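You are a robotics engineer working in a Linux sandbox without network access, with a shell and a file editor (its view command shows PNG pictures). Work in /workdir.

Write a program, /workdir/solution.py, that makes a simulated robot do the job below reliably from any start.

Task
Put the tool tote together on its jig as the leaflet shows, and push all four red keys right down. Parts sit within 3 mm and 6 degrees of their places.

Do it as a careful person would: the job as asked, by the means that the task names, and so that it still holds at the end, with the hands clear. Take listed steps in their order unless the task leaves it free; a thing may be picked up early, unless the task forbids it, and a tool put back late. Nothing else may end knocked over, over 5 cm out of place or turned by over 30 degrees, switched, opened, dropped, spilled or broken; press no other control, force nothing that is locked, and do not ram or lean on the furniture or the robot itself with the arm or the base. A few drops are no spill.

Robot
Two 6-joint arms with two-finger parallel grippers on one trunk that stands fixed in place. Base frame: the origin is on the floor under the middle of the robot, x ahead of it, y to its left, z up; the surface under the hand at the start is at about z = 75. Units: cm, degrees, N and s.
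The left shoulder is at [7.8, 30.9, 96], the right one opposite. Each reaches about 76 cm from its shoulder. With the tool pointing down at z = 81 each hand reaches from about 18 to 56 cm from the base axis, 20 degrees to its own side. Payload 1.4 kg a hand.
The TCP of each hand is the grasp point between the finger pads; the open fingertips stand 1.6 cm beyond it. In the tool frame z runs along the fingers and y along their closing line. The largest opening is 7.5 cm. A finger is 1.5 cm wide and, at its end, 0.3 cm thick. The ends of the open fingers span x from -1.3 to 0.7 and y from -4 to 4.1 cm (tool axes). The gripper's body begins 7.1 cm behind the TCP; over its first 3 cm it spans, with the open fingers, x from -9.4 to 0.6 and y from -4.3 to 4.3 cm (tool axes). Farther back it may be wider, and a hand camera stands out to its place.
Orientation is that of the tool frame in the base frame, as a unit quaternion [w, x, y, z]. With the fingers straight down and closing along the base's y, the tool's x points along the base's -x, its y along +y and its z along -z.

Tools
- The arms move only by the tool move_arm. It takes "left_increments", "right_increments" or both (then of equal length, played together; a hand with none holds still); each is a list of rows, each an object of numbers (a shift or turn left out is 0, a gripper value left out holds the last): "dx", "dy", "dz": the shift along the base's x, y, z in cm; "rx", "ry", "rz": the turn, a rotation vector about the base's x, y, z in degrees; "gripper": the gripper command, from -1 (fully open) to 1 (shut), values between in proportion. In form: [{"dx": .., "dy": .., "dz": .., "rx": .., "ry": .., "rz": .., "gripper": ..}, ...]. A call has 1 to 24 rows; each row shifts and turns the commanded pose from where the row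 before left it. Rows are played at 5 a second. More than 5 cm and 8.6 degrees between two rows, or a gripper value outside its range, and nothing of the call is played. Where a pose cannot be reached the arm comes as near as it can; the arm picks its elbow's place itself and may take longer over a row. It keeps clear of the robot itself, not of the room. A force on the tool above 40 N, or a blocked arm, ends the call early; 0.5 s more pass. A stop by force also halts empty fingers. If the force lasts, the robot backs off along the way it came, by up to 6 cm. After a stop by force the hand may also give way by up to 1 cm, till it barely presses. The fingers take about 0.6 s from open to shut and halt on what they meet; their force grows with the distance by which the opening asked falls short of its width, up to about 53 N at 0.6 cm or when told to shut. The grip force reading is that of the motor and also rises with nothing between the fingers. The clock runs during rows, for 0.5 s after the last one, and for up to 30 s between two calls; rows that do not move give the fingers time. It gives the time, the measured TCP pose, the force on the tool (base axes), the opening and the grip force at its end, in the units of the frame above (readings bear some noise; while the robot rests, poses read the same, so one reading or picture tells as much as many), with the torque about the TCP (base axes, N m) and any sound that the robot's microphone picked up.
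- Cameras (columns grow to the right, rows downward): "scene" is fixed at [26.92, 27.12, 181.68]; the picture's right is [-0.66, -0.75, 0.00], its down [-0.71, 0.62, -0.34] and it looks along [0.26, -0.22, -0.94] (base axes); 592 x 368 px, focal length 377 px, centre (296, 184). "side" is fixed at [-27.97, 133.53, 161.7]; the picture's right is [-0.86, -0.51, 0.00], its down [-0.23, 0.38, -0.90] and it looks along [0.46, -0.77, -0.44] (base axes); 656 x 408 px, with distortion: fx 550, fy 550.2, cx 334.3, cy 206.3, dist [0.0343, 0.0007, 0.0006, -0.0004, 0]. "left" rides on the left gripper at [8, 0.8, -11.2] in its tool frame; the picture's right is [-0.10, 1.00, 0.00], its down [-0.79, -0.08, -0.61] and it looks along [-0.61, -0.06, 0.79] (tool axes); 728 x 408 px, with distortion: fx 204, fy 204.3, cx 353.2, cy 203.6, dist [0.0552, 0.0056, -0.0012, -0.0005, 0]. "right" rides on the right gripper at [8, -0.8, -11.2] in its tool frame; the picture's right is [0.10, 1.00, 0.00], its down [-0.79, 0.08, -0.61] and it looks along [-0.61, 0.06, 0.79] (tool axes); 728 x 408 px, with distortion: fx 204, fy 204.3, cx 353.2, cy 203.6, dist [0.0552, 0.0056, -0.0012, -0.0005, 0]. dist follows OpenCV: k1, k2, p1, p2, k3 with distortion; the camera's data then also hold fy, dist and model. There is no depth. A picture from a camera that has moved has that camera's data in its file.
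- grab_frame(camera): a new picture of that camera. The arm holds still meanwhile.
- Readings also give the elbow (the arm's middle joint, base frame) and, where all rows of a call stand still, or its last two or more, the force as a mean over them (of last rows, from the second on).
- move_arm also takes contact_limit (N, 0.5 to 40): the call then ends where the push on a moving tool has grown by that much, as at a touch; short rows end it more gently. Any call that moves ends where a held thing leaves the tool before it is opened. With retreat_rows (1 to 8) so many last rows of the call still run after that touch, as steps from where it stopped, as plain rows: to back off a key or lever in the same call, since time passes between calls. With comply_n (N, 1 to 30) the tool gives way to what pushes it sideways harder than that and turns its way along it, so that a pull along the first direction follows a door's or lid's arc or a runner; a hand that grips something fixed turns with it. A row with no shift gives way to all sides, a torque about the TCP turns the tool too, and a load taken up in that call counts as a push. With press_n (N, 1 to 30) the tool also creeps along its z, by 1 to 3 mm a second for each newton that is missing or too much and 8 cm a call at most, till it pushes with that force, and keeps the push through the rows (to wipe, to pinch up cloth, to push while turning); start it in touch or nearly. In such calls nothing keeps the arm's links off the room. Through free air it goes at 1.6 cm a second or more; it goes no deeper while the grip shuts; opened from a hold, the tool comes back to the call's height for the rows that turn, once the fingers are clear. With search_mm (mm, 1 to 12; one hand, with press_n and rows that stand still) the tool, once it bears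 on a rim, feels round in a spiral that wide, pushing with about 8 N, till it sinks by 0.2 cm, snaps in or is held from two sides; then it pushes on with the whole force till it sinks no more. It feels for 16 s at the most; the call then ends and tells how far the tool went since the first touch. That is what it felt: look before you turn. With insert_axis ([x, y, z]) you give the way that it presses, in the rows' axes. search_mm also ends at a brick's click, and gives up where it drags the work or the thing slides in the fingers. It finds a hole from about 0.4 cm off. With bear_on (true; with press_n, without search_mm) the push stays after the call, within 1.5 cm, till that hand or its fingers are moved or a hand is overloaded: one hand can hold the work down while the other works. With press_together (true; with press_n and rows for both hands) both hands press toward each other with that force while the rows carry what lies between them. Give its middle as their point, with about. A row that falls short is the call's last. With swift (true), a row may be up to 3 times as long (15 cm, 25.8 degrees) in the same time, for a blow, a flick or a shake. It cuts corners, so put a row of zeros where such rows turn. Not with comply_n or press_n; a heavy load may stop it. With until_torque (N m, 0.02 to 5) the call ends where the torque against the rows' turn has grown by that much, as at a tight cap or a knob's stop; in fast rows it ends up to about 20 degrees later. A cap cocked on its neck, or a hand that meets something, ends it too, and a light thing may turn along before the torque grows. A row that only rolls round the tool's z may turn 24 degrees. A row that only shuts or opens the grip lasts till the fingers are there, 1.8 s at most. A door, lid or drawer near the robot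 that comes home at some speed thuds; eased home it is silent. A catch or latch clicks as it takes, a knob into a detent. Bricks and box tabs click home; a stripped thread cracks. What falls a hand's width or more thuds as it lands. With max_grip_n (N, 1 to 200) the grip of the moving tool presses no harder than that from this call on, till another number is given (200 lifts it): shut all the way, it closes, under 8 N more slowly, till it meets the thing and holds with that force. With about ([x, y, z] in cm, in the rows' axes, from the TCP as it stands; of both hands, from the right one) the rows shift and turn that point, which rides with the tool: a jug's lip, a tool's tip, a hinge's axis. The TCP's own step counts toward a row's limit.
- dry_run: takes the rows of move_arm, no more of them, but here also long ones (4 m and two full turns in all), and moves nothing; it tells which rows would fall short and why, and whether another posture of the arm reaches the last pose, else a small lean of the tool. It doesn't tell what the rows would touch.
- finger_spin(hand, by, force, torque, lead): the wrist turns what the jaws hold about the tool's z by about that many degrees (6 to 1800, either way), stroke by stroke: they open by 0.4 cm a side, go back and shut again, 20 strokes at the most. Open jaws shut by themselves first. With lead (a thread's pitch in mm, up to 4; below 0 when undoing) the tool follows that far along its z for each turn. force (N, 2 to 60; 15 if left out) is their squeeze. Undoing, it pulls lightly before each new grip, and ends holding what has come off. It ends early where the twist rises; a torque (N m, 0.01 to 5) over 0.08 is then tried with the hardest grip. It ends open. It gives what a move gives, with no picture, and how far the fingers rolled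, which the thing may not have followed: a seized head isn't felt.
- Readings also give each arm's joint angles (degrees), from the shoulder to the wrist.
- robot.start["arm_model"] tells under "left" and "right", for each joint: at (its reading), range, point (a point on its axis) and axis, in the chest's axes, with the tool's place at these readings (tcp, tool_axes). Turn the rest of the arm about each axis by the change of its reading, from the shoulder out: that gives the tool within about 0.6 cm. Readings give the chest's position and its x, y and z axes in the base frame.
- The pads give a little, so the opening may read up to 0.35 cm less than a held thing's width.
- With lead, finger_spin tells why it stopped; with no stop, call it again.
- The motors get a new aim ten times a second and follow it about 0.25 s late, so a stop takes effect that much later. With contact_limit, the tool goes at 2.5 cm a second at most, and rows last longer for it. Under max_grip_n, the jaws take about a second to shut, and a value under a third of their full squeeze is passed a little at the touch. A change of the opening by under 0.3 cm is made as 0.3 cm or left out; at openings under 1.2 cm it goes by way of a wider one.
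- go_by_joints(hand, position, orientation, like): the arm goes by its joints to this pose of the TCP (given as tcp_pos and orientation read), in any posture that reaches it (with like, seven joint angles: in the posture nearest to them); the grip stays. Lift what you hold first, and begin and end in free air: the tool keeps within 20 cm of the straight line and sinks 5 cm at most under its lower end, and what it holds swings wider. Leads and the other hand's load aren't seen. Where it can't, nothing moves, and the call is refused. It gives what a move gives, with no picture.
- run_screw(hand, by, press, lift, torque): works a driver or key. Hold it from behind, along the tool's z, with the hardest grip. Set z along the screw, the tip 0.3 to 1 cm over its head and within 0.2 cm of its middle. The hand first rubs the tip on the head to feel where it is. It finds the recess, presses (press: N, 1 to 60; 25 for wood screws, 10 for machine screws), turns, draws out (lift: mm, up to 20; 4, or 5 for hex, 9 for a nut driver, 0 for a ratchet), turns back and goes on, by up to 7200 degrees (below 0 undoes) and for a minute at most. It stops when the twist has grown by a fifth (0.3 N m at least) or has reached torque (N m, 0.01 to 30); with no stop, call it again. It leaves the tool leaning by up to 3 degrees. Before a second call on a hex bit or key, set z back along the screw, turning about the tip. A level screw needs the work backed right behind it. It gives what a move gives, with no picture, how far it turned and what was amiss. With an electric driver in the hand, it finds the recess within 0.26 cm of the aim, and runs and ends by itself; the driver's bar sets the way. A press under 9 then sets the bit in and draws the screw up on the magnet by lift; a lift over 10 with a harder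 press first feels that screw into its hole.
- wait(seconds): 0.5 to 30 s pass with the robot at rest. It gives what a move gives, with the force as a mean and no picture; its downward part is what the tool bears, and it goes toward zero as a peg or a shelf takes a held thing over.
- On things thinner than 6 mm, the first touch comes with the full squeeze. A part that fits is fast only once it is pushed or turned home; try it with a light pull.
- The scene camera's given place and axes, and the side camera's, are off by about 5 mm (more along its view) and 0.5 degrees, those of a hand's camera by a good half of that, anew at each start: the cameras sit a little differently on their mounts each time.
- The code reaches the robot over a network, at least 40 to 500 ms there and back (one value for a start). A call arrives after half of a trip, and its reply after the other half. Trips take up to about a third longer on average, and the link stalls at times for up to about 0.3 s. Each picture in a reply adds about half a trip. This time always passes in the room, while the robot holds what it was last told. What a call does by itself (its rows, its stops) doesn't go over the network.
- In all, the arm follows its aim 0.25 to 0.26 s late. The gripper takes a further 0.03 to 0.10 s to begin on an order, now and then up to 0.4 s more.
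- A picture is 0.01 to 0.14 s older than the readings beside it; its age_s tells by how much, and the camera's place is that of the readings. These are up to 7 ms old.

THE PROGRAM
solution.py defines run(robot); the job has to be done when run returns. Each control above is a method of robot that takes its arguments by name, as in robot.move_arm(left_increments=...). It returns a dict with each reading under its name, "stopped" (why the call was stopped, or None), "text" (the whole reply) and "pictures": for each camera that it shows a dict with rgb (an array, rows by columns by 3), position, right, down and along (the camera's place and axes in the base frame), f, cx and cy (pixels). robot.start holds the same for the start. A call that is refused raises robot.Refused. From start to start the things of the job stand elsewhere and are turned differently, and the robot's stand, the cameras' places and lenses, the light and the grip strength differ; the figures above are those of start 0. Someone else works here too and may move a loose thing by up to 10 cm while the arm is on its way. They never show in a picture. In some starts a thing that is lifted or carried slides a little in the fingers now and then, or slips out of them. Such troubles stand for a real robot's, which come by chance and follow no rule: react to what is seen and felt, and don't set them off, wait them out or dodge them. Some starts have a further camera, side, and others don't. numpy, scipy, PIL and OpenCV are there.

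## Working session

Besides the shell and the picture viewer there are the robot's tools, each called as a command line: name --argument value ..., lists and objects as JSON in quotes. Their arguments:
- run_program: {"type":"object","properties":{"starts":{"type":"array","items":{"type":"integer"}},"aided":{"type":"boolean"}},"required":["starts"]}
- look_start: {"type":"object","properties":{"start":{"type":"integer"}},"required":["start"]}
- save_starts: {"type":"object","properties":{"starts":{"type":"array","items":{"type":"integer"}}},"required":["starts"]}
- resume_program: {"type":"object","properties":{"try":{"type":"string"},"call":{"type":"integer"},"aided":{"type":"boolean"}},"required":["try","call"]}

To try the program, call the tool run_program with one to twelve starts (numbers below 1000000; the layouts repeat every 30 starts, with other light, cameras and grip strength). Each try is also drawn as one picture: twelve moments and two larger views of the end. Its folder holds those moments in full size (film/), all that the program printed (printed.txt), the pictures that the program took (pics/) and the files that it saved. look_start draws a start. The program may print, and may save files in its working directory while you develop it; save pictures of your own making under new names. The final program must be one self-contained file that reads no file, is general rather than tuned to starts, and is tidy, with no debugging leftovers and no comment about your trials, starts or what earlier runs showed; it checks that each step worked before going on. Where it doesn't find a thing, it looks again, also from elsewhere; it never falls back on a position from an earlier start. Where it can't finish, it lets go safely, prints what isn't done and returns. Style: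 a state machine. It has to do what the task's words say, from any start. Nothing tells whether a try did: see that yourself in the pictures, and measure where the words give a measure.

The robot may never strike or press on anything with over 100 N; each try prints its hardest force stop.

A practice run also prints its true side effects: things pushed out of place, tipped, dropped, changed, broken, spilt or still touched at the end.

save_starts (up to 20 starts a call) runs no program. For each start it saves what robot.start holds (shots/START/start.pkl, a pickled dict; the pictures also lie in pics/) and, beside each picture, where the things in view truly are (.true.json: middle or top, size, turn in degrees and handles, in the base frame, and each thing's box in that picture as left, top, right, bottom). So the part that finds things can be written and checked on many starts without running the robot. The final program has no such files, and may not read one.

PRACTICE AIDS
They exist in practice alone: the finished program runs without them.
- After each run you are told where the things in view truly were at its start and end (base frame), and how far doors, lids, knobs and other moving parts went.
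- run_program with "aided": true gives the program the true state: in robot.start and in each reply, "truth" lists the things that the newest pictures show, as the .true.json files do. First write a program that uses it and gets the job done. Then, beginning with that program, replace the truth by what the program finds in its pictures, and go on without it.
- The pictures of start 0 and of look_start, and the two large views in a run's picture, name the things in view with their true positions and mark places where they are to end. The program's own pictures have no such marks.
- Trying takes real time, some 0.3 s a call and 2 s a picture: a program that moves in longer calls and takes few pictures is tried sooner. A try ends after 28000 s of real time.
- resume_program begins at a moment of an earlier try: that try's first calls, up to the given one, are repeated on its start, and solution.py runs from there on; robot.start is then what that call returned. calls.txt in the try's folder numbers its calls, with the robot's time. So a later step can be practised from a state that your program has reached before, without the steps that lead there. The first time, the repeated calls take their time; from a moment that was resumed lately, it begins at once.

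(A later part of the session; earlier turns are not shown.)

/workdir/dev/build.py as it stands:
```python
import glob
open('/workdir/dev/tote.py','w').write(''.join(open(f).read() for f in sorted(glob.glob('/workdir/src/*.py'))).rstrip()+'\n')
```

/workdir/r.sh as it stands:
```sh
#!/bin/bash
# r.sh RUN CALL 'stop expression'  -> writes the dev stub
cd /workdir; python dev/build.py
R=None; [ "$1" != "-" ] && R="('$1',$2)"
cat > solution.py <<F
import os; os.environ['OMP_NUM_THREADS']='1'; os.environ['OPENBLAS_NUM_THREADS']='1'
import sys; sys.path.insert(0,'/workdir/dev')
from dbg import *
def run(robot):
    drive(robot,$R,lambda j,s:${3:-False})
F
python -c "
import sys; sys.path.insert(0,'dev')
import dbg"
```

```bash
cd /workdir && grep "^\[5[34][0-9]\]" runs/050_start15/log.txt | tail -14 | cut -c1-220; python dev/ov.py 050_start15 538r,0,3.5,8,2.6 538,0,3.5,8,2.6 539r,0,3.5,8,2.6 539,0,3.5,8,2.6
```

```text
[536]  grip l 1.9 -> 1.9
[538] look left fit 0.69 0.5s bottom:0.86 end:0.77 end:0.74 side:0.69 side:0.64 divider:0.67 divider:0.49
[538]  recapture left divider True 0.80 4
[539] look right fit 0.75 0.3s bottom:0.74 end:0.86 end:0.69 side:0.76 side:0.83 divider:0.78 divider:0.08 key:0.85
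[539]  recapture right divider True 0.53 5
[539] == check_fit left divider t=754 (-0.07 0.12 0.36 | 2.0 -0.6 -0.1) true(-0.1 3.6 6.2 y0 t0) est-true(0.01 -0.06 0.36)
[541]  travel r (-27.82 -38.29 26.89) miss (0.04 -0.33 0.05 | -0.7 -0.3 0.1) room 5
[545]  travel l (-3.94 2.84 18.73) miss (-0.04 -0.06 0.00 | -0.2 0.0 0.1) room 26
[546] look left fit 0.71 0.4s bottom:1.00 end:0.81 end:0.74 side:0.63 side:0.84 divider:0.57 divider:0.83
[548]  travel l (-0.79 3.34 16.34) miss (-0.13 -0.07 -0.09 | -0.2 0.3 -0.0) room 44
[549] look left fit 0.66 0.4s bottom:0.76 end:0.43 end:0.74 side:0.69 side:0.66 divider:0.84 divider:0.37
[549]  recapture left divider True 0.67 4
[549] == next_slot left divider t=771 (-0.10 0.07 -0.15 | -0.1 -0.4 0.5) true(-0.1 3.6 6.2 y0 t0) est-true(-0.02 -0.03 -0.15)
[549] == fetch handle t=771
```

View /workdir/v/a.png

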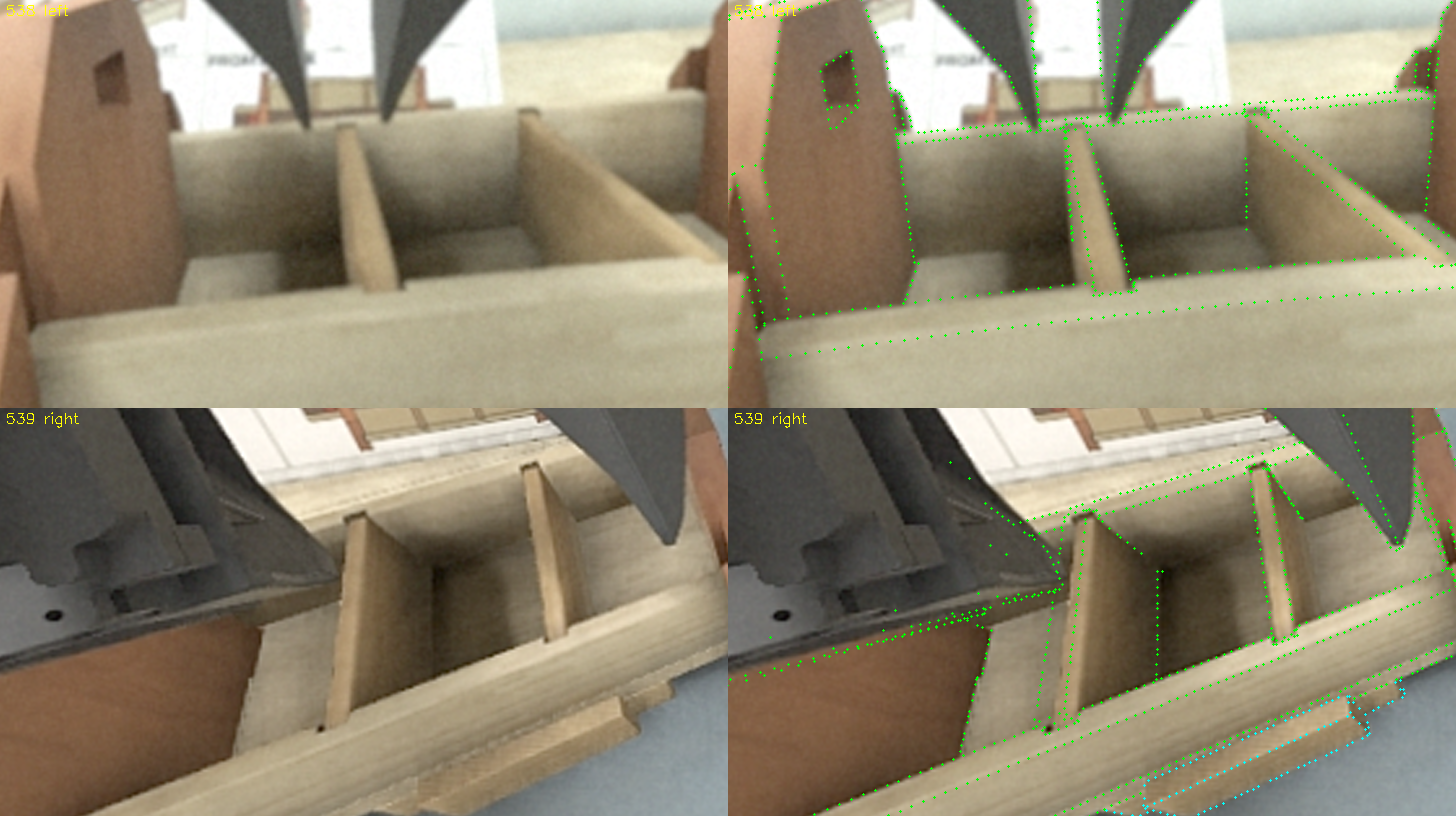

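```bash
cd /workdir && ./r.sh - - && wc -l src/*.py && cat solution.py | head -60 && ls runs | tail -20
```

```text
   202 src/10_geometry.py
   122 src/20_shapes.py
   163 src/30_view.py
   251 src/40_arm.py
   174 src/45_leaflet.py
   284 src/50_world.py
   145 src/55_finder.py
   282 src/60_plan.py
   268 src/70_skills.py
   405 src/80_job.py
  2296 total
import os; os.environ['OMP_NUM_THREADS']='1'; os.environ['OPENBLAS_NUM_THREADS']='1'
import sys; sys.path.insert(0,'/workdir/dev')
from dbg import *
def run(robot):
    drive(robot,None,lambda j,s:False)
043_start28
043_start4
043_start9
044_start14
044_start17
044_start20
044_start24
044_start25
044_start29
045_start14
046_start15
047_start16
047_start18
047_start22
047_start23
047_start26
047_start27
048_start27
049_start23
050_start15
```

```bash
cd /workdir && cat src/80_job.py
```

```text
# ---------------------------------------------------------------- the job

# Setbacks that are borne for one part.
PATIENCE = 10
SEARCH_SPOTS = np.array([(-5, 28), (-15, 28), (-13, 14), (-3, 41), (-15, 42), (8, 41), (7, 25), (0, 17), (-14, 0),
                         (0, 0), (10, 8), (10, -10), (-12, -16), (2, -20), (-12, -34), (4, -36)])


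def kit():
    """The bottom, the parts that stand in the jig's holders, and the loose ones."""
    end, side, divider, key = end_shape(), side_shape(), divider_shape(), key_shape()
    return [Body("bottom", bottom_shape(), SAME),
            Body("end", end, shift(5, 22.2, 0)), Body("end", end, shift(5, -22.2, 0) @ HALF_TURN),
            Body("side", side, shift(0, -30, 0)), Body("side", side, shift(0, -36, 0) @ HALF_TURN),
            Body("divider", divider, shift(5, 29, 0)), Body("divider", divider, shift(5, 34.5, 0)),
            Body("handle", handle_shape()), *(Body("key", key) for _ in range(4))]


class Job:
    """The state machine: each state is a method that returns the next one."""

    def __init__(self, robot):
        self.robot = robot
        self.world = World([Body(name, shape, shift(*place, 0)) for name, shape, place in jig_shapes()], kit())
        first = 6 * len(self.world.parts)
        left, right = Arm(robot, "left", SAME, first), Arm(robot, "right", SAME, first + len(Arm.DOUBT))
        self.world.arms, left.other, right.other = [left, right], right, left
        self.hands = Handling(self.world)
        self.planner = self.hands.planner
        self.slots = leaflet()
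        self.slot = self.slots[0]
        self.slot.part, self.world.parts[0].slot = self.world.parts[0], self.slot
        self.place, self.inspected, self.views = None, None, []

    @property
    def arm(self):
        return self.world.arms[self.slot.sign < 0]

    @property
    def carrier(self):
        return next((arm for arm in self.world.arms if arm.held), None)

    def nearest_arm(self, spot):
        return self.world.arms[int(spot[1] < -5)]

    def step(self, state):
        try:
            return state()
        except Exception as trouble:
            print(f"{self.slot.label}, {state.__name__}: {trouble}")
            self.slot.setbacks += 1
            if state == self.finish:
                return None
            if state == self.give_up:
                return self.finish
            if self.slot.setbacks > PATIENCE:
                return self.give_up
            return state if state in (self.find_jig, self.survey) else self.recover

    # -------- finding things

    def find_jig(self):
        for arm in self.world.arms:
            arm.sweep(np.linspace(arm.angles, arm.parked(), 5))
        cameras = [name for name in ("scene", "side") if name in self.robot.start["pictures"]]
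        camera = cameras[self.slot.setbacks % len(cameras)]
        base, match = self.world.find_jig(View(self.robot.grab_frame(camera=camera)["pictures"][camera]))
        if match < 0.3:
            raise Setback("the jig is not to be seen")
        for arm in self.world.arms:
            arm.base = base
            arm.refresh()
        for part in self.world.parts[:7]:
            self.world.loosen([part], spread((0.15, 0.06, 0.01), (0.3, 0.1, 0.4)))
        return self.survey

    def survey(self):
        """Looks the board over, which also tells how each arm differs from its readings."""
        left, right = self.world.arms
        for arm, place, heading, lean in ((right, (-9, -26, 19), 0, 10), (right, (-9, -12, 18), 20, 15),
                                          (left, (-9, 15, 19), -15, 12), (left, (-9, 35, 19), 0, 10)):
            self.hands.go(arm, tool_at(place, heading, lean))
            self.world.look(arm, fingers=True)
        self.hands.observe(left)
        for place, heading, lean in (((-4, 26, 19), -50, 14), ((-7, 19, 18), 0, 10)):
            self.hands.go(left, tool_at(place, heading, lean))
            self.hands.observe(left)
        return self.next_slot

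    def next_slot(self):
        empty = [slot for slot in self.slots if slot.part is None]
        if not empty:
            return self.check_tote
        self.slot = empty[0]
        return self.fetch if all(part.known for part in self.world.parts) else self.search

    def search(self):
        """Looks for lost parts all over the board, beginning where they were last."""
        last = next(part for part in self.world.parts if not part.known).pose[:2, 3]
        toward = (Z, Z - 0.4 * X, Z + 0.4 * Y, Z - 0.4 * Y)[self.slot.setbacks % 4]
        for spot in sorted(SEARCH_SPOTS, key=lambda spot: np.linalg.norm(spot - last) * last.any()):
            spots = np.array([(*spot, 1)]) + 4 * np.array([X, Y, -X, -Y, 0 * Z])
            self.hands.look_at(self.nearest_arm(spot), spots, toward, 22)
            if all(part.known for part in self.world.parts):
                break
        return self.fetch

    # -------- fetching a part

    def holds_for(self, slot, stage=0):
        """The holds with which the arm gets best along the way in, from one of its stages on."""
        arm, way = self.world.arms[slot.sign < 0], shift(slot.offsets[stage:]) @ slot.nominal
        merits = [self.planner.merit(arm, way @ hold, 0.0, self.world.parts) for hold in slot.holds]
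        return [hold for hold, merit in zip(slot.holds, merits) if merit > min(max(merits), 0.7) - 0.25]

    def fetch(self):
        slot, arm = self.slot, self.arm
        parts = [part for part in self.world.parts if part.name == slot.kind and part.known and not part.slot]
        if not parts:
            raise Setback(f"no {slot.kind} is to be seen")
        if any(map(slot.has_taken, parts)):
            return self.regrip
        obstacles = self.planner.obstacles(slot, parts[0].shape)
        if obstacles:
            later = next(other for other in self.slots if other.kind == obstacles[0].name and other.part is None)
            plans = [self.planner.relay(obstacles[0], self.world.arms[later.sign < 0], self.holds_for(later))]
        else:
            plans = self.planner.plan(parts, arm, self.holds_for(slot))
        if not any(plans):
            part = (obstacles or parts)[slot.setbacks % len(obstacles or parts)]
            self.hands.inspect(self.nearest_arm(part.pose[:3, 3]), part)
            raise Setback(f"no way to take the {(obstacles or parts)[0].name}")
        grasp, self.place = max(plans, key=lambda plan: plan[0].merit + 0.3 * (plan[0].part is self.inspected))
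        if grasp.part is not self.inspected and (slot.setbacks or grasp.part.name in ("key", "handle")):
            self.hands.inspect(grasp.arm, grasp.part)
            self.inspected = grasp.part
            return self.fetch
        self.inspected = None
        self.hands.take(grasp)
        self.hands.lift(grasp.arm)
        return self.carry_over if self.place is None else self.relay

    def relay(self):
        arm = self.carrier
        part = self.hands.set_down(arm, self.place)
        arm.slide(arm.pose @ shift(-2 * Z), 0.6)
        self.planner.withdraw(arm)
        self.slot.relays += 1
        self.hands.inspect(self.arm, part)
        self.inspected = part
        if self.slot.relays > PATIENCE:
            raise Setback("the part keeps lying badly")
        return self.fetch

    def shift_hold(self):
        """Stands a panel on the board, and moves the loosened fingers along it to a proper hold."""
        arm = self.carrier
        part = self.hands.set_down(arm, self.place)
        grasp = next(iter(self.planner.grasps(arm, part, self.holds_for(self.slot))), None)
        if grasp is None:
            raise Setback(f"no way to take the {part.name} again")
        self.world.relabel(part, grasp.turn)
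        self.hands.seize(arm, part, grasp.hold)
        self.hands.lift(arm)
        self.place = None
        return self.carry_over

    def regrip(self):
        """Takes hold again of a part that is partly in."""
        slot = self.slot
        part = next(part for part in self.world.parts if part.name == slot.kind and not part.slot and slot.has_taken(part))
        holds = self.holds_for(slot, -1)
        if slot.kind == "handle":
            holds = [hold for hold in HANDLE_END_HOLDS if self.planner.merit(self.arm, slot.goal @ hold, 3.0, [part]) > 0.5]
        grasp = next((grasp for grasp in self.planner.grasps(self.arm, part, holds) if np.allclose(grasp.turn, SAME)), None)
        if grasp is None:
            raise Setback(f"no way to take the {part.name} again")
        self.hands.take(grasp)
        self.place = None
        return self.fitting()

    def carry_over(self):
        self.hands.go(self.arm, self.slot.way[0] @ inverse(self.arm.held.local))
        return self.fitting()

    # -------- fitting it

    def fitting(self):
        by_its_end = self.slot.kind == "handle" and inverse(self.arm.held.local)[0, 3] > 11
        return self.push_handle if by_its_end else getattr(self, "fit_" + self.slot.kind)

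    def post_observer(self, spots, toward, distance, way=None):
        tools = (self.slot.way if way is None else way) @ inverse(self.arm.held.local)
        self.hands.post_observer(self.arm, tools, spots, toward, distance)
        self.hands.watch(self.arm)

    def line_up(self, offset, shifts, turns, spot):
        """Brings the part to the mouth of its slot, unless it is in already."""
        if not self.slot.has_taken(self.arm.held):
            self.hands.bring(self.arm, shift(offset) @ self.slot.goal, shifts, turns, spot)

    def drive(self, depths, spot, stride, wiggle, aside=(0, 0, 0)):
        """Slides the part in, and checks at each depth short of its place that it has got there."""
        hands, arm, slot = self.hands, self.arm, self.slot
        for depth in depths:
            for attempt in range(2):
                most = 3 + slot.has_taken(arm.held) * min(3 * attempt + slot.setbacks, 6)
                hands.insert(arm, slot, aside, spot, depth, stride, most, wiggle)
                hands.watch(arm)
                if slot.astray(arm.held) > 1:
                    raise Setback(f"the {slot.kind} has missed the way in")
                if hands.offset(arm, slot.goal, spot)[:3] @ slot.inward < depth + 0.15 + 0.3 * attempt:
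                    break
            else:
                raise Setback(f"the {slot.kind} does not go in")

    def fit_end(self):
        s, mortise = self.slot.sign, (0, 0, 3.1)
        self.post_observer([(x, 15.2 * s, z) for x in (-4, 0, 4) for z in (4, 9)], (-0.4, -s, 0.7), 20)
        self.line_up((0, 5.6 * s, 0.4), 0.15, 1, mortise)
        self.line_up((0, 5.3 * s, 0.06), (0.08, 0.15, 0.06), 0.7, mortise)
        self.drive((FITS["end"].entry, 2.0, 0.05), mortise, 0.7, sway(0.2 * X, 0.15 * Z), 0.05 * Z)
        return self.release

    def fit_key(self):
        """Once it is in, the key also serves to draw its end of the tote square on the jig."""
        s, level, tip, wiggle = self.slot.sign, self.slot.nominal[2, 3], (0, 0, -2.6), sway(0.15 * X, 0.15 * Y)
        self.post_observer([(-0.6, y * s, level + z) for y in (11.7, 12.7) for z in (0.7, 2, 3.4)], (-1, 0.25 * s, 0.5), 17)
        self.line_up((0, 0.15 * s, 3.2), (0.1, 0.1, 0.15), 1.2, tip)
        self.drive([FITS["key"].entry], tip, 0.7, wiggle)
        self.hands.insert(self.arm, self.slot, 0 * Z, tip, 0.1, 0.7, 4, wiggle)
        self.hands.watch(self.arm)
        if self.slot.short_by(self.arm.held) < 0.5:
            self.hands.bring(self.arm, shift(self.slot.short_by(self.arm.held) * Z) @ self.slot.nominal, (0.16, 0.13, 0.5), 5)
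        return self.release

    def fit_side(self):
        """The side is lowered askew into the open top of one groove, and pushed against that groove's floor.

        That leaves room to swing it into the other one."""
        hands, arm, slot, middle = self.hands, self.arm, self.slot, (0, 0, 0)
        s, wiggle = np.sign(slot.nominal[0, 3]), sway(0.1 * X, 0.15 * Y)
        self.post_observer([(5 * s, y, z) for y in (-10, 9.9) for z in (12.5, 15)], (-1, 0.15, 0.7), 20)
        for y in -s * np.array([0.25, 0.35, 0.18, 0.45]):
            stands_out = max(-s * hands.offset(arm, slot.goal, (x, 0, 0))[0] for x in (-10, 10))
            if slot.has_taken(arm.held) and (stands_out < 0.3 or slot.short_by(arm.held) < 6):
                break
            askew = shift(0.75 * s, 0, 0) @ slot.goal @ spin("z", -3.2 * DEG)
            hands.bring(arm, shift(0, -y, 8.7) @ askew, (0.12, 0.1, 0.25), 0.6)
            way = [arm.held.pose, shift(0, -y, 7.15) @ askew, shift(0, y, 7.1) @ askew,
                   shift(-0.2 * s, y, 7.1) @ slot.goal, shift(-0.2 * s, y / 2, 6.5) @ slot.goal]
            for start, end in zip(way, way[1:]):
                hands.stroke(arm, start, end, middle, 0 * Z)
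        self.drive([5.9], middle, 0.6, wiggle, -0.15 * s * X)
        self.drive((3, 0.12 + self.planner.least_depth(arm, slot)), middle, 0.8, wiggle)
        return self.release

    def fit_divider(self):
        y, middle = self.slot.nominal[1, 3], (0, 0, 0)
        self.post_observer([(x, y, z) for x in (-4.6, 4.6) for z in (9, 11)], (-1, -0.3, 1), 18)
        self.line_up((0, 0, 5.4), (0.08, 0.05, 0.15), 0.5, middle)
        self.drive([FITS["divider"].entry], middle, 0.4, sway(0.1 * X, 0.2 * Y))
        self.drive([0.1 + self.planner.least_depth(self.arm, self.slot)], middle, 0.6, sway(0.1 * X, 0.2 * Y))
        return self.release

    def fit_handle(self):
        """Feeds the handle through the left end, as far as a hold at its middle allows."""
        tip, wiggle = (-15, 0, 0), sway(0.2 * X, 0.2 * Z)
        self.post_observer([(x, y, HANDLE_Z + z) for x, z in ((-1.2, 0), (0, 0.9)) for y in (12, 14, 17)], (-1, 0.3, 0.5), 20)
        self.line_up((0, 27, 0), (0.1, 0.2, 0.1), 0.7, tip)
        self.drive([FITS["handle"].entry], tip, 0.7, wiggle)
        self.drive((18, 13.2 - inverse(self.arm.held.local @ inverse(CONTACT))[0, 3]), tip, 1.5, wiggle)
        self.hands.let_go(self.arm)
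        self.hands.review(self.arm)
        return self.regrip

    def push_handle(self):
        tip, wiggle = (-15, 0, 0), rock((0, END_Y, HANDLE_Z), 0.9 * DEG * X, 0.9 * DEG * Z)
        self.post_observer([(x, y, HANDLE_Z + z) for x, z in ((-1.2, 0), (0, 0.9)) for y in (-9.9, -8, -5)],
                           (-1, 0.3, 0.7), 18, shift(np.outer((12, 0), Y)) @ self.slot.goal)
        if self.slot.short_by(self.arm.held) > 3.7:
            self.drive([5.9], tip, 1.5, wiggle)
            self.hands.bring(self.arm, shift(0, 5.6, 0) @ self.slot.goal, (0.12, 0.3, 0.12), 1.5, tip)
        self.drive((3.5, 0.35), tip, 0.7, wiggle)
        self.hands.bring(self.arm, self.slot.goal, (0.4, 0.08, 0.4), 2)
        return self.release

    def release(self):
        """Lets go; a side or a divider then sinks the rest of its way by itself."""
        slot, part = self.slot, self.arm.held
        short = 0 if slot.kind in ("side", "divider") else max(slot.short_by(part) - 0.1, 0)
        rest = shift(-short * slot.inward) @ slot.goal
        self.hands.let_go(self.arm)
        self.world.assume(part, rest, FITS[slot.kind].slack, shift(rest[:3, 3]))
        part.slot, slot.part = slot, part
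        self.views = self.hands.review(self.arm)
        return self.seat_key if part.name == "key" else self.check_fit

    def seat_key(self):
        """Pushes the key right down with the shut fingertips."""
        hands, arm, key, s = self.hands, self.arm, self.slot.part, self.slot.sign
        if not self.slot.has_taken(key):
            return self.check_fit
        corner, top = np.array([-0.4, 0, 1.5]), carry(key.pose, np.array([(0, 0, 2.6)]))[0]
        tools = [tool_at(top + (0, (1.15 * np.cos(lean * DEG) - 0.6) * s, 0), -90 * s, lean, 180) @ shift(-corner)
                 for lean in (8, 15, 22, 30, 40)]
        tool = max(tools, key=lambda tool: min(arm.room(arm.angles_for(shift(0, 0, 1.5) @ tool)), 2))
        arm.grip(0)
        hands.go(arm, shift(0, 0.3 * s, 2.2) @ tool)
        hands.observe(arm)
        arm.settle(shift(0, 0, 0.5) @ tool, 0.08, 1, corner)
        hands.observe(arm)
        hands.press(arm, tool, corner, -Z, min(12 + 6 * self.slot.setbacks, 30) * np.array([0, 0.2, 0.4, 0.7, 1, 1, 1, 0.6, 0.3, 0]))
        self.world.loosen([key], spread((0.02, 0.02, 0.3), 0.5))
        self.views += hands.review(arm)
        return self.check_fit

    # -------- checking and making good

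    def check_fit(self):
        """The part that was let go must show in its place; if it does not, it is looked at from closer by."""
        slot, part = self.slot, self.slot.part
        for toward in (Z - X, Z - X + slot.sign * Y, None):
            if slot.is_met() and any(view.shares.get(part, 0) > 0.42 - 0.03 * slot.setbacks for view in self.views):
                part.guide = None
                return self.next_slot
            if toward is not None:
                self.world.loosen([part], spread(0.15, 1))
                self.views = [self.hands.look_at(self.arm, top_of(part), toward, 14 + 0.3 * np.ptp(top_of(part), axis=0).max())]
        slot.part = part.slot = None
        raise Setback(f"the {slot.label} is not in its place")

    def check_tote(self):
        for part in self.world.parts:
            self.world.loosen([part], spread(0.05, 0.5))
        for arm in self.world.arms:
            spots = np.array(list(itertools.product((-5, 5), np.array([0, 13]) * arm.sign, (6, 15))))
            self.hands.look_at(arm, spots, Z - X + arm.sign * Y, 24)
        raised = [slot for slot in self.slots if slot.kind == "key" and not slot.is_met() and slot.setbacks < 2]
        if not raised:
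            return self.finish
        self.slot = raised[0]
        self.slot.part.slot = self.slot.part = None
        raise Setback("it has come up")

    def recover(self):
        """Goes on from what the hands hold and the cameras show."""
        hands, slot, arm = self.hands, self.slot, self.carrier
        if arm is None or hands.has_lost(arm):
            for arm in self.world.arms:
                if carry(arm.pose, hand_points(arm.opening))[:, 2].min() < 16:
                    hands.review(arm)
            if slot.part is None or not slot.hosts:
                return self.next_slot
            return self.seat_key if slot.kind == "key" and slot.setbacks < 4 else self.check_fit
        arm.ease_off()
        if hands.observer is None and not slot.has_taken(arm.held):
            hands.post_observer(arm, arm.pose[None], top_of(arm.held), broadside(arm.held, arm.other), 22)
        hands.watch(arm)
        if self.place is None and slot.has_taken(arm.held):
            return self.fitting()
        if self.place is None and slot.setbacks % 4 < 3 and self.holds_well(arm):
            return self.fitting() if slot.is_near(arm.held) else self.carry_over
        if slot.is_near(arm.held):
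            hands.move(arm, shift(min(slot.short_by(arm.held) - FITS[slot.kind].entry - 2, 0) * slot.inward) @ arm.held.pose)
        self.place = self.resting_place(arm)
        return self.relay if KINDS[arm.held.name].lifts else self.shift_hold

    def holds_well(self, arm):
        """Whether the part still sits in the fingers about as it was taken."""
        pads = inverse(arm.held.local) @ CONTACT
        return any(np.abs(apart(pads, hold @ CONTACT) / spread(1.8, 15)).max() < 1 for hold in self.slot.holds)

    def resting_place(self, arm):
        part, planner = arm.held, self.planner
        handy = planner.handy_places(part, self.arm, self.holds_for(self.slot)) if part.name == self.slot.kind else []
        goals = (planner.setting_down(arm, part, inverse(part.local), place, (0, 48, -48)[:3 if KINDS[part.name].lifts else 1])
                 for place in itertools.chain(handy, planner.free_places(part, arm.sign)))
        goal = next((goal for goal in goals if goal is not None), None)
        if goal is None:
            raise Setback(f"no place to put the {part.name} down")
        return goal

    def give_up(self):
        arm = self.carrier
        if arm and not self.hands.has_lost(arm) and not self.slot.has_taken(arm.held):
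            self.hands.set_down(arm, self.resting_place(arm))
        return self.finish

    def finish(self):
        if self.carrier:
            self.hands.let_go(self.carrier)
        undone = [slot.label for slot in self.slots[1:] if slot.part is None or not slot.is_met()]
        print("Not done: " + ", ".join(undone) if undone else "The tote is together, with all four keys down.")
        for arm in 2 * self.world.arms:
            self.hands.park(arm)
        return None


def run(robot):
    job = Job(robot)
    state = job.find_jig
    while state:
        state = job.step(state)
```

```bash
cd /workdir && cat src/70_skills.py
```

```text
# ---------------------------------------------------------------- looking, taking and putting down

SEIZED = spread((0.05, 0.04, 0.05), (0.5, 0.5, 0.7))
SLIP = spread((0.06, 0.01, 0.06), (0.2, 0.8, 0.3))
NUDGED = spread((0.25, 0.25, 0.03), (0.7, 0.7, 4))
JOSTLED = spread((0.02, 0.02, 0.005), (0.15, 0.05, 0.1))
SHOVED = spread((0.02, 0.03, 0), (0, 0, 0.15))


def top_of(part):
    """Points spread over the upper half of a part."""
    spots = carry(part.pose, np.array(list(itertools.product(*np.linspace(part.shape.low, part.shape.high, 3).T))))
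    return spots[spots[:, 2] > spots[:, 2].mean() + 0.2]


def upright_at(part):
    return shift(centre_of(part)[:3, 3])


def broadside(part, arm):
    """The way from a part to where an arm's camera would see one of its gripped faces, from the front and above."""
    face = part.holder.pose[:3, 1]
    return face * np.sign(face @ (arm.pose - part.pose)[:3, 3]) + 0.6 * (Z - X)


def sway(*shifts):
    """Two small shifts to wiggle a part by."""
    return np.c_[np.array(shifts), np.zeros((2, 3))]


def rock(pivot, *turns):
    """Two small turns about a point to wiggle a part by."""
    return np.c_[np.cross(pivot, turns), np.array(turns)]


class Handling:
    """Single actions of the hands, each checked by the cameras."""

    def __init__(self, world):
        self.world, self.planner, self.observer = world, Planner(world), None

    def park(self, arm):
        """Takes an arm out of the way, and returns whether it got there."""
        with contextlib.suppress(Setback):
            if np.abs(arm.angles - arm.parked()).max() > 5 * DEG:
                self.planner.travel(arm, arm.place(arm.parked()))
            return True
        return False

    def go(self, arm, goal, opening=None):
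        """Travels with one arm, once the other is out of the way."""
        self.observer = None
        if not self.park(arm.other):
            self.park(arm)
            self.park(arm.other)
        self.planner.travel(arm, goal, opening)

    def post_observer(self, arm, tools, spots, toward, distance):
        """Brings the idle hand to where its camera sees the other one at work."""
        observer = arm.other
        tool = self.planner.vantage(observer, np.array(spots, float), np.array(toward), distance, tools)
        self.observer = None
        for _ in range(2):
            if tool is not None and self.observer is None:
                with contextlib.suppress(Setback):
                    self.planner.travel(observer, tool, OPEN)
                    self.observer = observer

    def find(self, arm, view, part, near=None):
        """Looks for a part in a picture, and keeps the pose whose silhouette and edges agree best."""
        world, part.known, part.guide = self.world, False, None
        before, outcomes = world.save(), []
        for place, merit in Finder(world, arm, view, part).candidates(near):
            world.assume(part, place, np.minimum(unrest(place, part.shape), spread(0.4, 10)), place)
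            world.absorb(arm, view)
            if view.shares.get(part, merit - 0.2) > 0.35:
                outcomes.append((merit + 0.7 * view.shares.get(part, 0), world.save(), view.shares))
            world.restore(before)
        if outcomes:
            _, best, view.shares = max(outcomes, key=lambda outcome: outcome[0])
            world.restore(best)
        view.pose = arm.camera
        return part.known

    def observe(self, arm, fingers=False):
        """Looks, forgets loose parts that are gone from their places, and finds lost ones."""
        view = self.world.look(arm, fingers)
        if view.fit < POOR_FIT:
            return view
        for part in self.world.parts[1:]:
            if part.known and not part.holder and part.guide and view.shares.get(part, 1) < 0.6:
                self.world.recapture(arm, view, part, spread(0.08 + 0.2 * np.abs(part.guide.inward), 2),
                                     upright_at(part), part.guide.seats(part))
            if part.known and not part.holder and not part.slot and np.linalg.norm(part.pose[:3, 3] - view.pose[:3, 3]) < 35:
                part.known = not self.world.is_gone(arm, view, part)
        for kind in KINDS:
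            lost = [part for part in self.world.parts if part.name == kind and not part.known]
            while lost and self.find(arm, view, lost[0]):
                lost.pop(0)
        return view

    def look_at(self, arm, spots, toward, distance):
        tool = self.planner.vantage(arm, spots, toward, distance)
        if tool is not None:
            self.go(arm, tool, OPEN)
        return self.observe(arm)

    def review(self, arm):
        """Draws an empty hand back, and looks at what it has left behind."""
        with contextlib.suppress(Setback):
            self.planner.withdraw(arm)
        return [self.observe(eye) for eye in (arm, self.observer) if eye]

    def inspect(self, arm, part):
        """Looks closely at a loose part from above and works out anew how it lies, until all of it is in view."""
        face = part.pose[:3, 1] * (1, 1, 0) * (not KINDS[part.name].lifts)
        for aside in (0 * Z, -0.4 * X, 0.4 * Y):
            middle, spots = centre_of(part)[:3, 3], top_of(part)
            toward = Z + aside + face * np.sign(face @ (arm.base[:3, 3] + 30 * arm.sign * Y - middle))
            tool = self.planner.vantage(arm, spots, toward, 15 + 0.25 * np.ptp(spots, axis=0).max())
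            if tool is None:
                continue
            self.go(arm, tool, OPEN)
            part.known = False
            view = self.world.look(arm)
            if not self.find(arm, view, part, middle):
                part.known = True
                if self.world.is_gone(arm, view, part):
                    part.known = False
                    raise Setback(f"the {part.name} is no longer where it was")
            elif self.planner.shown(arm, top_of(part), arm.pose[None], 6).all() and view.shares.get(part, 0) > 0.6:
                return

    def confirm(self, arm, part):
        """Makes sure that a part still is where the hand is going."""
        before = part.pose
        self.world.loosen([part], 0.1 * NUDGED, upright_at(part))
        view = self.observe(arm)
        if not part.known or np.abs(apart(part.pose, before) / spread(1.0, 20)).max() > 1:
            raise Setback(f"the {part.name} is no longer where it was")
        return view

    def take(self, grasp):
        _, arm, part, turn, hold, opening = grasp
        self.world.relabel(part, turn)
        self.planner.failed.append(part.pose @ hold)
        self.go(arm, backed_off(part.pose @ hold, self.planner.approach(part, hold)), opening)
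        self.confirm(arm, part)
        arm.settle(backed_off(part.pose @ hold, self.planner.approach(part, hold)), 0.2, 1.5, tries=2)
        self.seize(arm, part, hold)
        self.planner.failed.pop()

    def seize(self, arm, part, hold):
        """Moves the open fingers straight to a hold and shuts them."""
        arm.slide(part.pose @ hold, 0.8)
        if np.linalg.norm(arm.miss(part.pose @ hold)[:3]) > 0.6:
            raise Setback(f"something keeps the fingers from the {part.name}")
        self.confirm(arm, part)
        arm.settle(part.pose @ hold, 0.1, 1.0, CONTACT[:3, 3], 3)
        opening = arm.opening
        arm.grip(0)
        if abs(arm.opening - gripped_width(part, hold) + 0.1) > 0.3:
            part.known = arm.opening > 0.3
            arm.grip(opening)
            self.world.loosen([part], NUDGED, upright_at(part))
            raise Setback(f"the fingers did not close on the {part.name}")
        self.world.assume(part, arm.pose @ inverse(squared(inverse(part.pose) @ arm.pose)), SEIZED, arm.pose @ CONTACT, arm)
        arm.held, arm.width = part, arm.opening

    def lift(self, arm):
        arm.held.last_rest, arm.held.guide = arm.held.pose, None
        arm.slide(shift(0, 0, 2.2) @ arm.pose, 0.6)
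        self.watch(arm)

    def has_lost(self, arm):
        """Whether the part has slipped out of the fingers; unless a slot keeps it, it counts as lost near the hand."""
        part = arm.held
        if part and arm.opening < arm.width - 0.5:
            self.world.assume(part, part.pose, spread(0.2, 2))
            arm.held, part.known = None, part.guide is not None and part.guide.has_taken(part)
        return part is not arm.held

    def watch(self, arm):
        """Measures how the part sits in the fingers."""
        part, before = arm.held, arm.held.local
        if self.has_lost(arm):
            raise Setback(f"the {part.name} slipped out of the fingers")
        tote = [fitted for fitted in self.world.parts if fitted.slot]
        self.world.loosen(tote, SHOVED)
        for fitted in tote:
            self.world.loosen([fitted], JOSTLED)
        self.world.loosen([part], SLIP * (1 if self.observer else 0.3), arm.pose @ CONTACT)
        eye = self.observer or arm
        view = self.observe(eye)
        share = view.shares.get(part, 1)
        if share < (0.65 if self.observer or part.name == "key" else 0.3 * (part.name == "end")):
            found = Finder(self.world, eye, view, part).candidates(centre_of(part)[:3, 3]) if share < 0.4 else []
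            self.world.recapture(eye, view, part, slid(part), arm.pose @ CONTACT, [place for place, _ in found])
        if self.observer:
            self.observe(arm)
        if np.abs(apart(inverse(part.local) @ CONTACT, inverse(before) @ CONTACT) / spread(1.5, 15)).max() > 1:
            raise Setback(f"the {part.name} has slid in the fingers")

    def offset(self, arm, goal, spot=(0, 0, 0)):
        """What is left to go for a spot of the held part: shift and turn."""
        return apart(goal @ shift(spot), arm.held.pose @ shift(spot))

    def move(self, arm, goal, pace=0.8, touching=False):
        arm.slide(goal @ inverse(arm.held.local), pace, touching)

    def bring(self, arm, goal, shifts, turns=0.7, spot=(0, 0, 0)):
        """Brings the held part to a pose in free air, until the pictures show it there."""
        for _ in range(3):
            local = arm.held.local
            arm.settle(goal @ inverse(local), shifts, turns, carry(local, np.array([spot]))[0])
            self.watch(arm)
            if (np.abs(self.offset(arm, goal, spot)) < 1.3 * spread(shifts, turns)).all():
                return True
        return False

    def stroke(self, arm, start, end, spot, force, wiggle=None):
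        """Moves the held part from one pose to another, while in touch, and wiggles a spot of it if asked."""
        count = 12 if wiggle is not None else rows_for([start, end], 0.25) + 1
        frames = between(start, end, np.minimum(np.arange(1, count + 1) / (count - 1), 1))
        if wiggle is not None:
            phase = np.arange(1, count + 1) / count * 2 * np.pi
            steps = np.outer(np.sin(2 * phase), wiggle[0]) + np.outer(np.sin(3 * phase), wiggle[1])
            frames = twist(steps) @ frames
        path = arm.angles_for(frames @ inverse(arm.held.local))
        arm.follow(path, True, lead=arm.give(path, force, carry(arm.held.local, np.array([spot]))[0]))

    def insert(self, arm, slot, aside, spot, depth, stride, most, wiggle):
        """Slides the held part into a slot until a spot of it is within a depth of its place, or it sticks or strays.

        Where it sticks, the push grows up to the most and the part is wiggled; on the rim it is also led back to the line.
        """
        goal, way, arm.held.guide = shift(aside) @ slot.goal, slot.inward, slot
        force, left = 0.0, self.offset(arm, goal, spot)[:3] @ way
        while left > depth and force <= most and slot.astray(arm.held) < 1.3:
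            step = min(left - depth + 0.15, stride)
            self.stroke(arm, shift(-left * way) @ goal, shift((step - left) * way) @ goal, spot, force * way,
                        wiggle * min(0.8 + 0.2 * force, 1.6) if force else None)
            before, left = left, self.offset(arm, goal, spot)[:3] @ way
            force = max(force - 1.0, 0) if before - left > 0.4 * step else force + 1.0
            drift = self.offset(arm, shift(aside) @ slot.goal, spot)[:3] * (way == 0)
            goal = shift(np.clip(0.5 * drift, -0.12, 0.12)) @ goal if left > FITS[slot.kind].entry and force else shift(aside) @ slot.goal

    def let_go(self, arm, slack=1.2):
        part = arm.held
        arm.grip(arm.width + slack)
        self.world.assume(part, part.pose, spread(0.15, 2), upright_at(part))
        arm.held = None

    def set_down(self, arm, place):
        part, arm.held.guide = arm.held, None
        self.go(arm, shift(0, 0, 1.5) @ place @ inverse(part.local))
        self.watch(arm)
        self.bring(arm, shift(0, 0, 0.6) @ place, 0.25, 2)
        self.move(arm, shift(0, 0, -0.05) @ place, touching=True)
        self.let_go(arm, 0.8)
        return part

    def press(self, arm, tool, spot, direction, forces):
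        """Pushes with the shut fingertips, from a pose in touch, with one force after the other."""
        angles = arm.angles_for(tool)
        leads = np.array([arm.give(angles, force * direction, spot) for force in forces])
        arm.follow(np.tile(angles, (len(forces), 1)), True, lead=leads)
```

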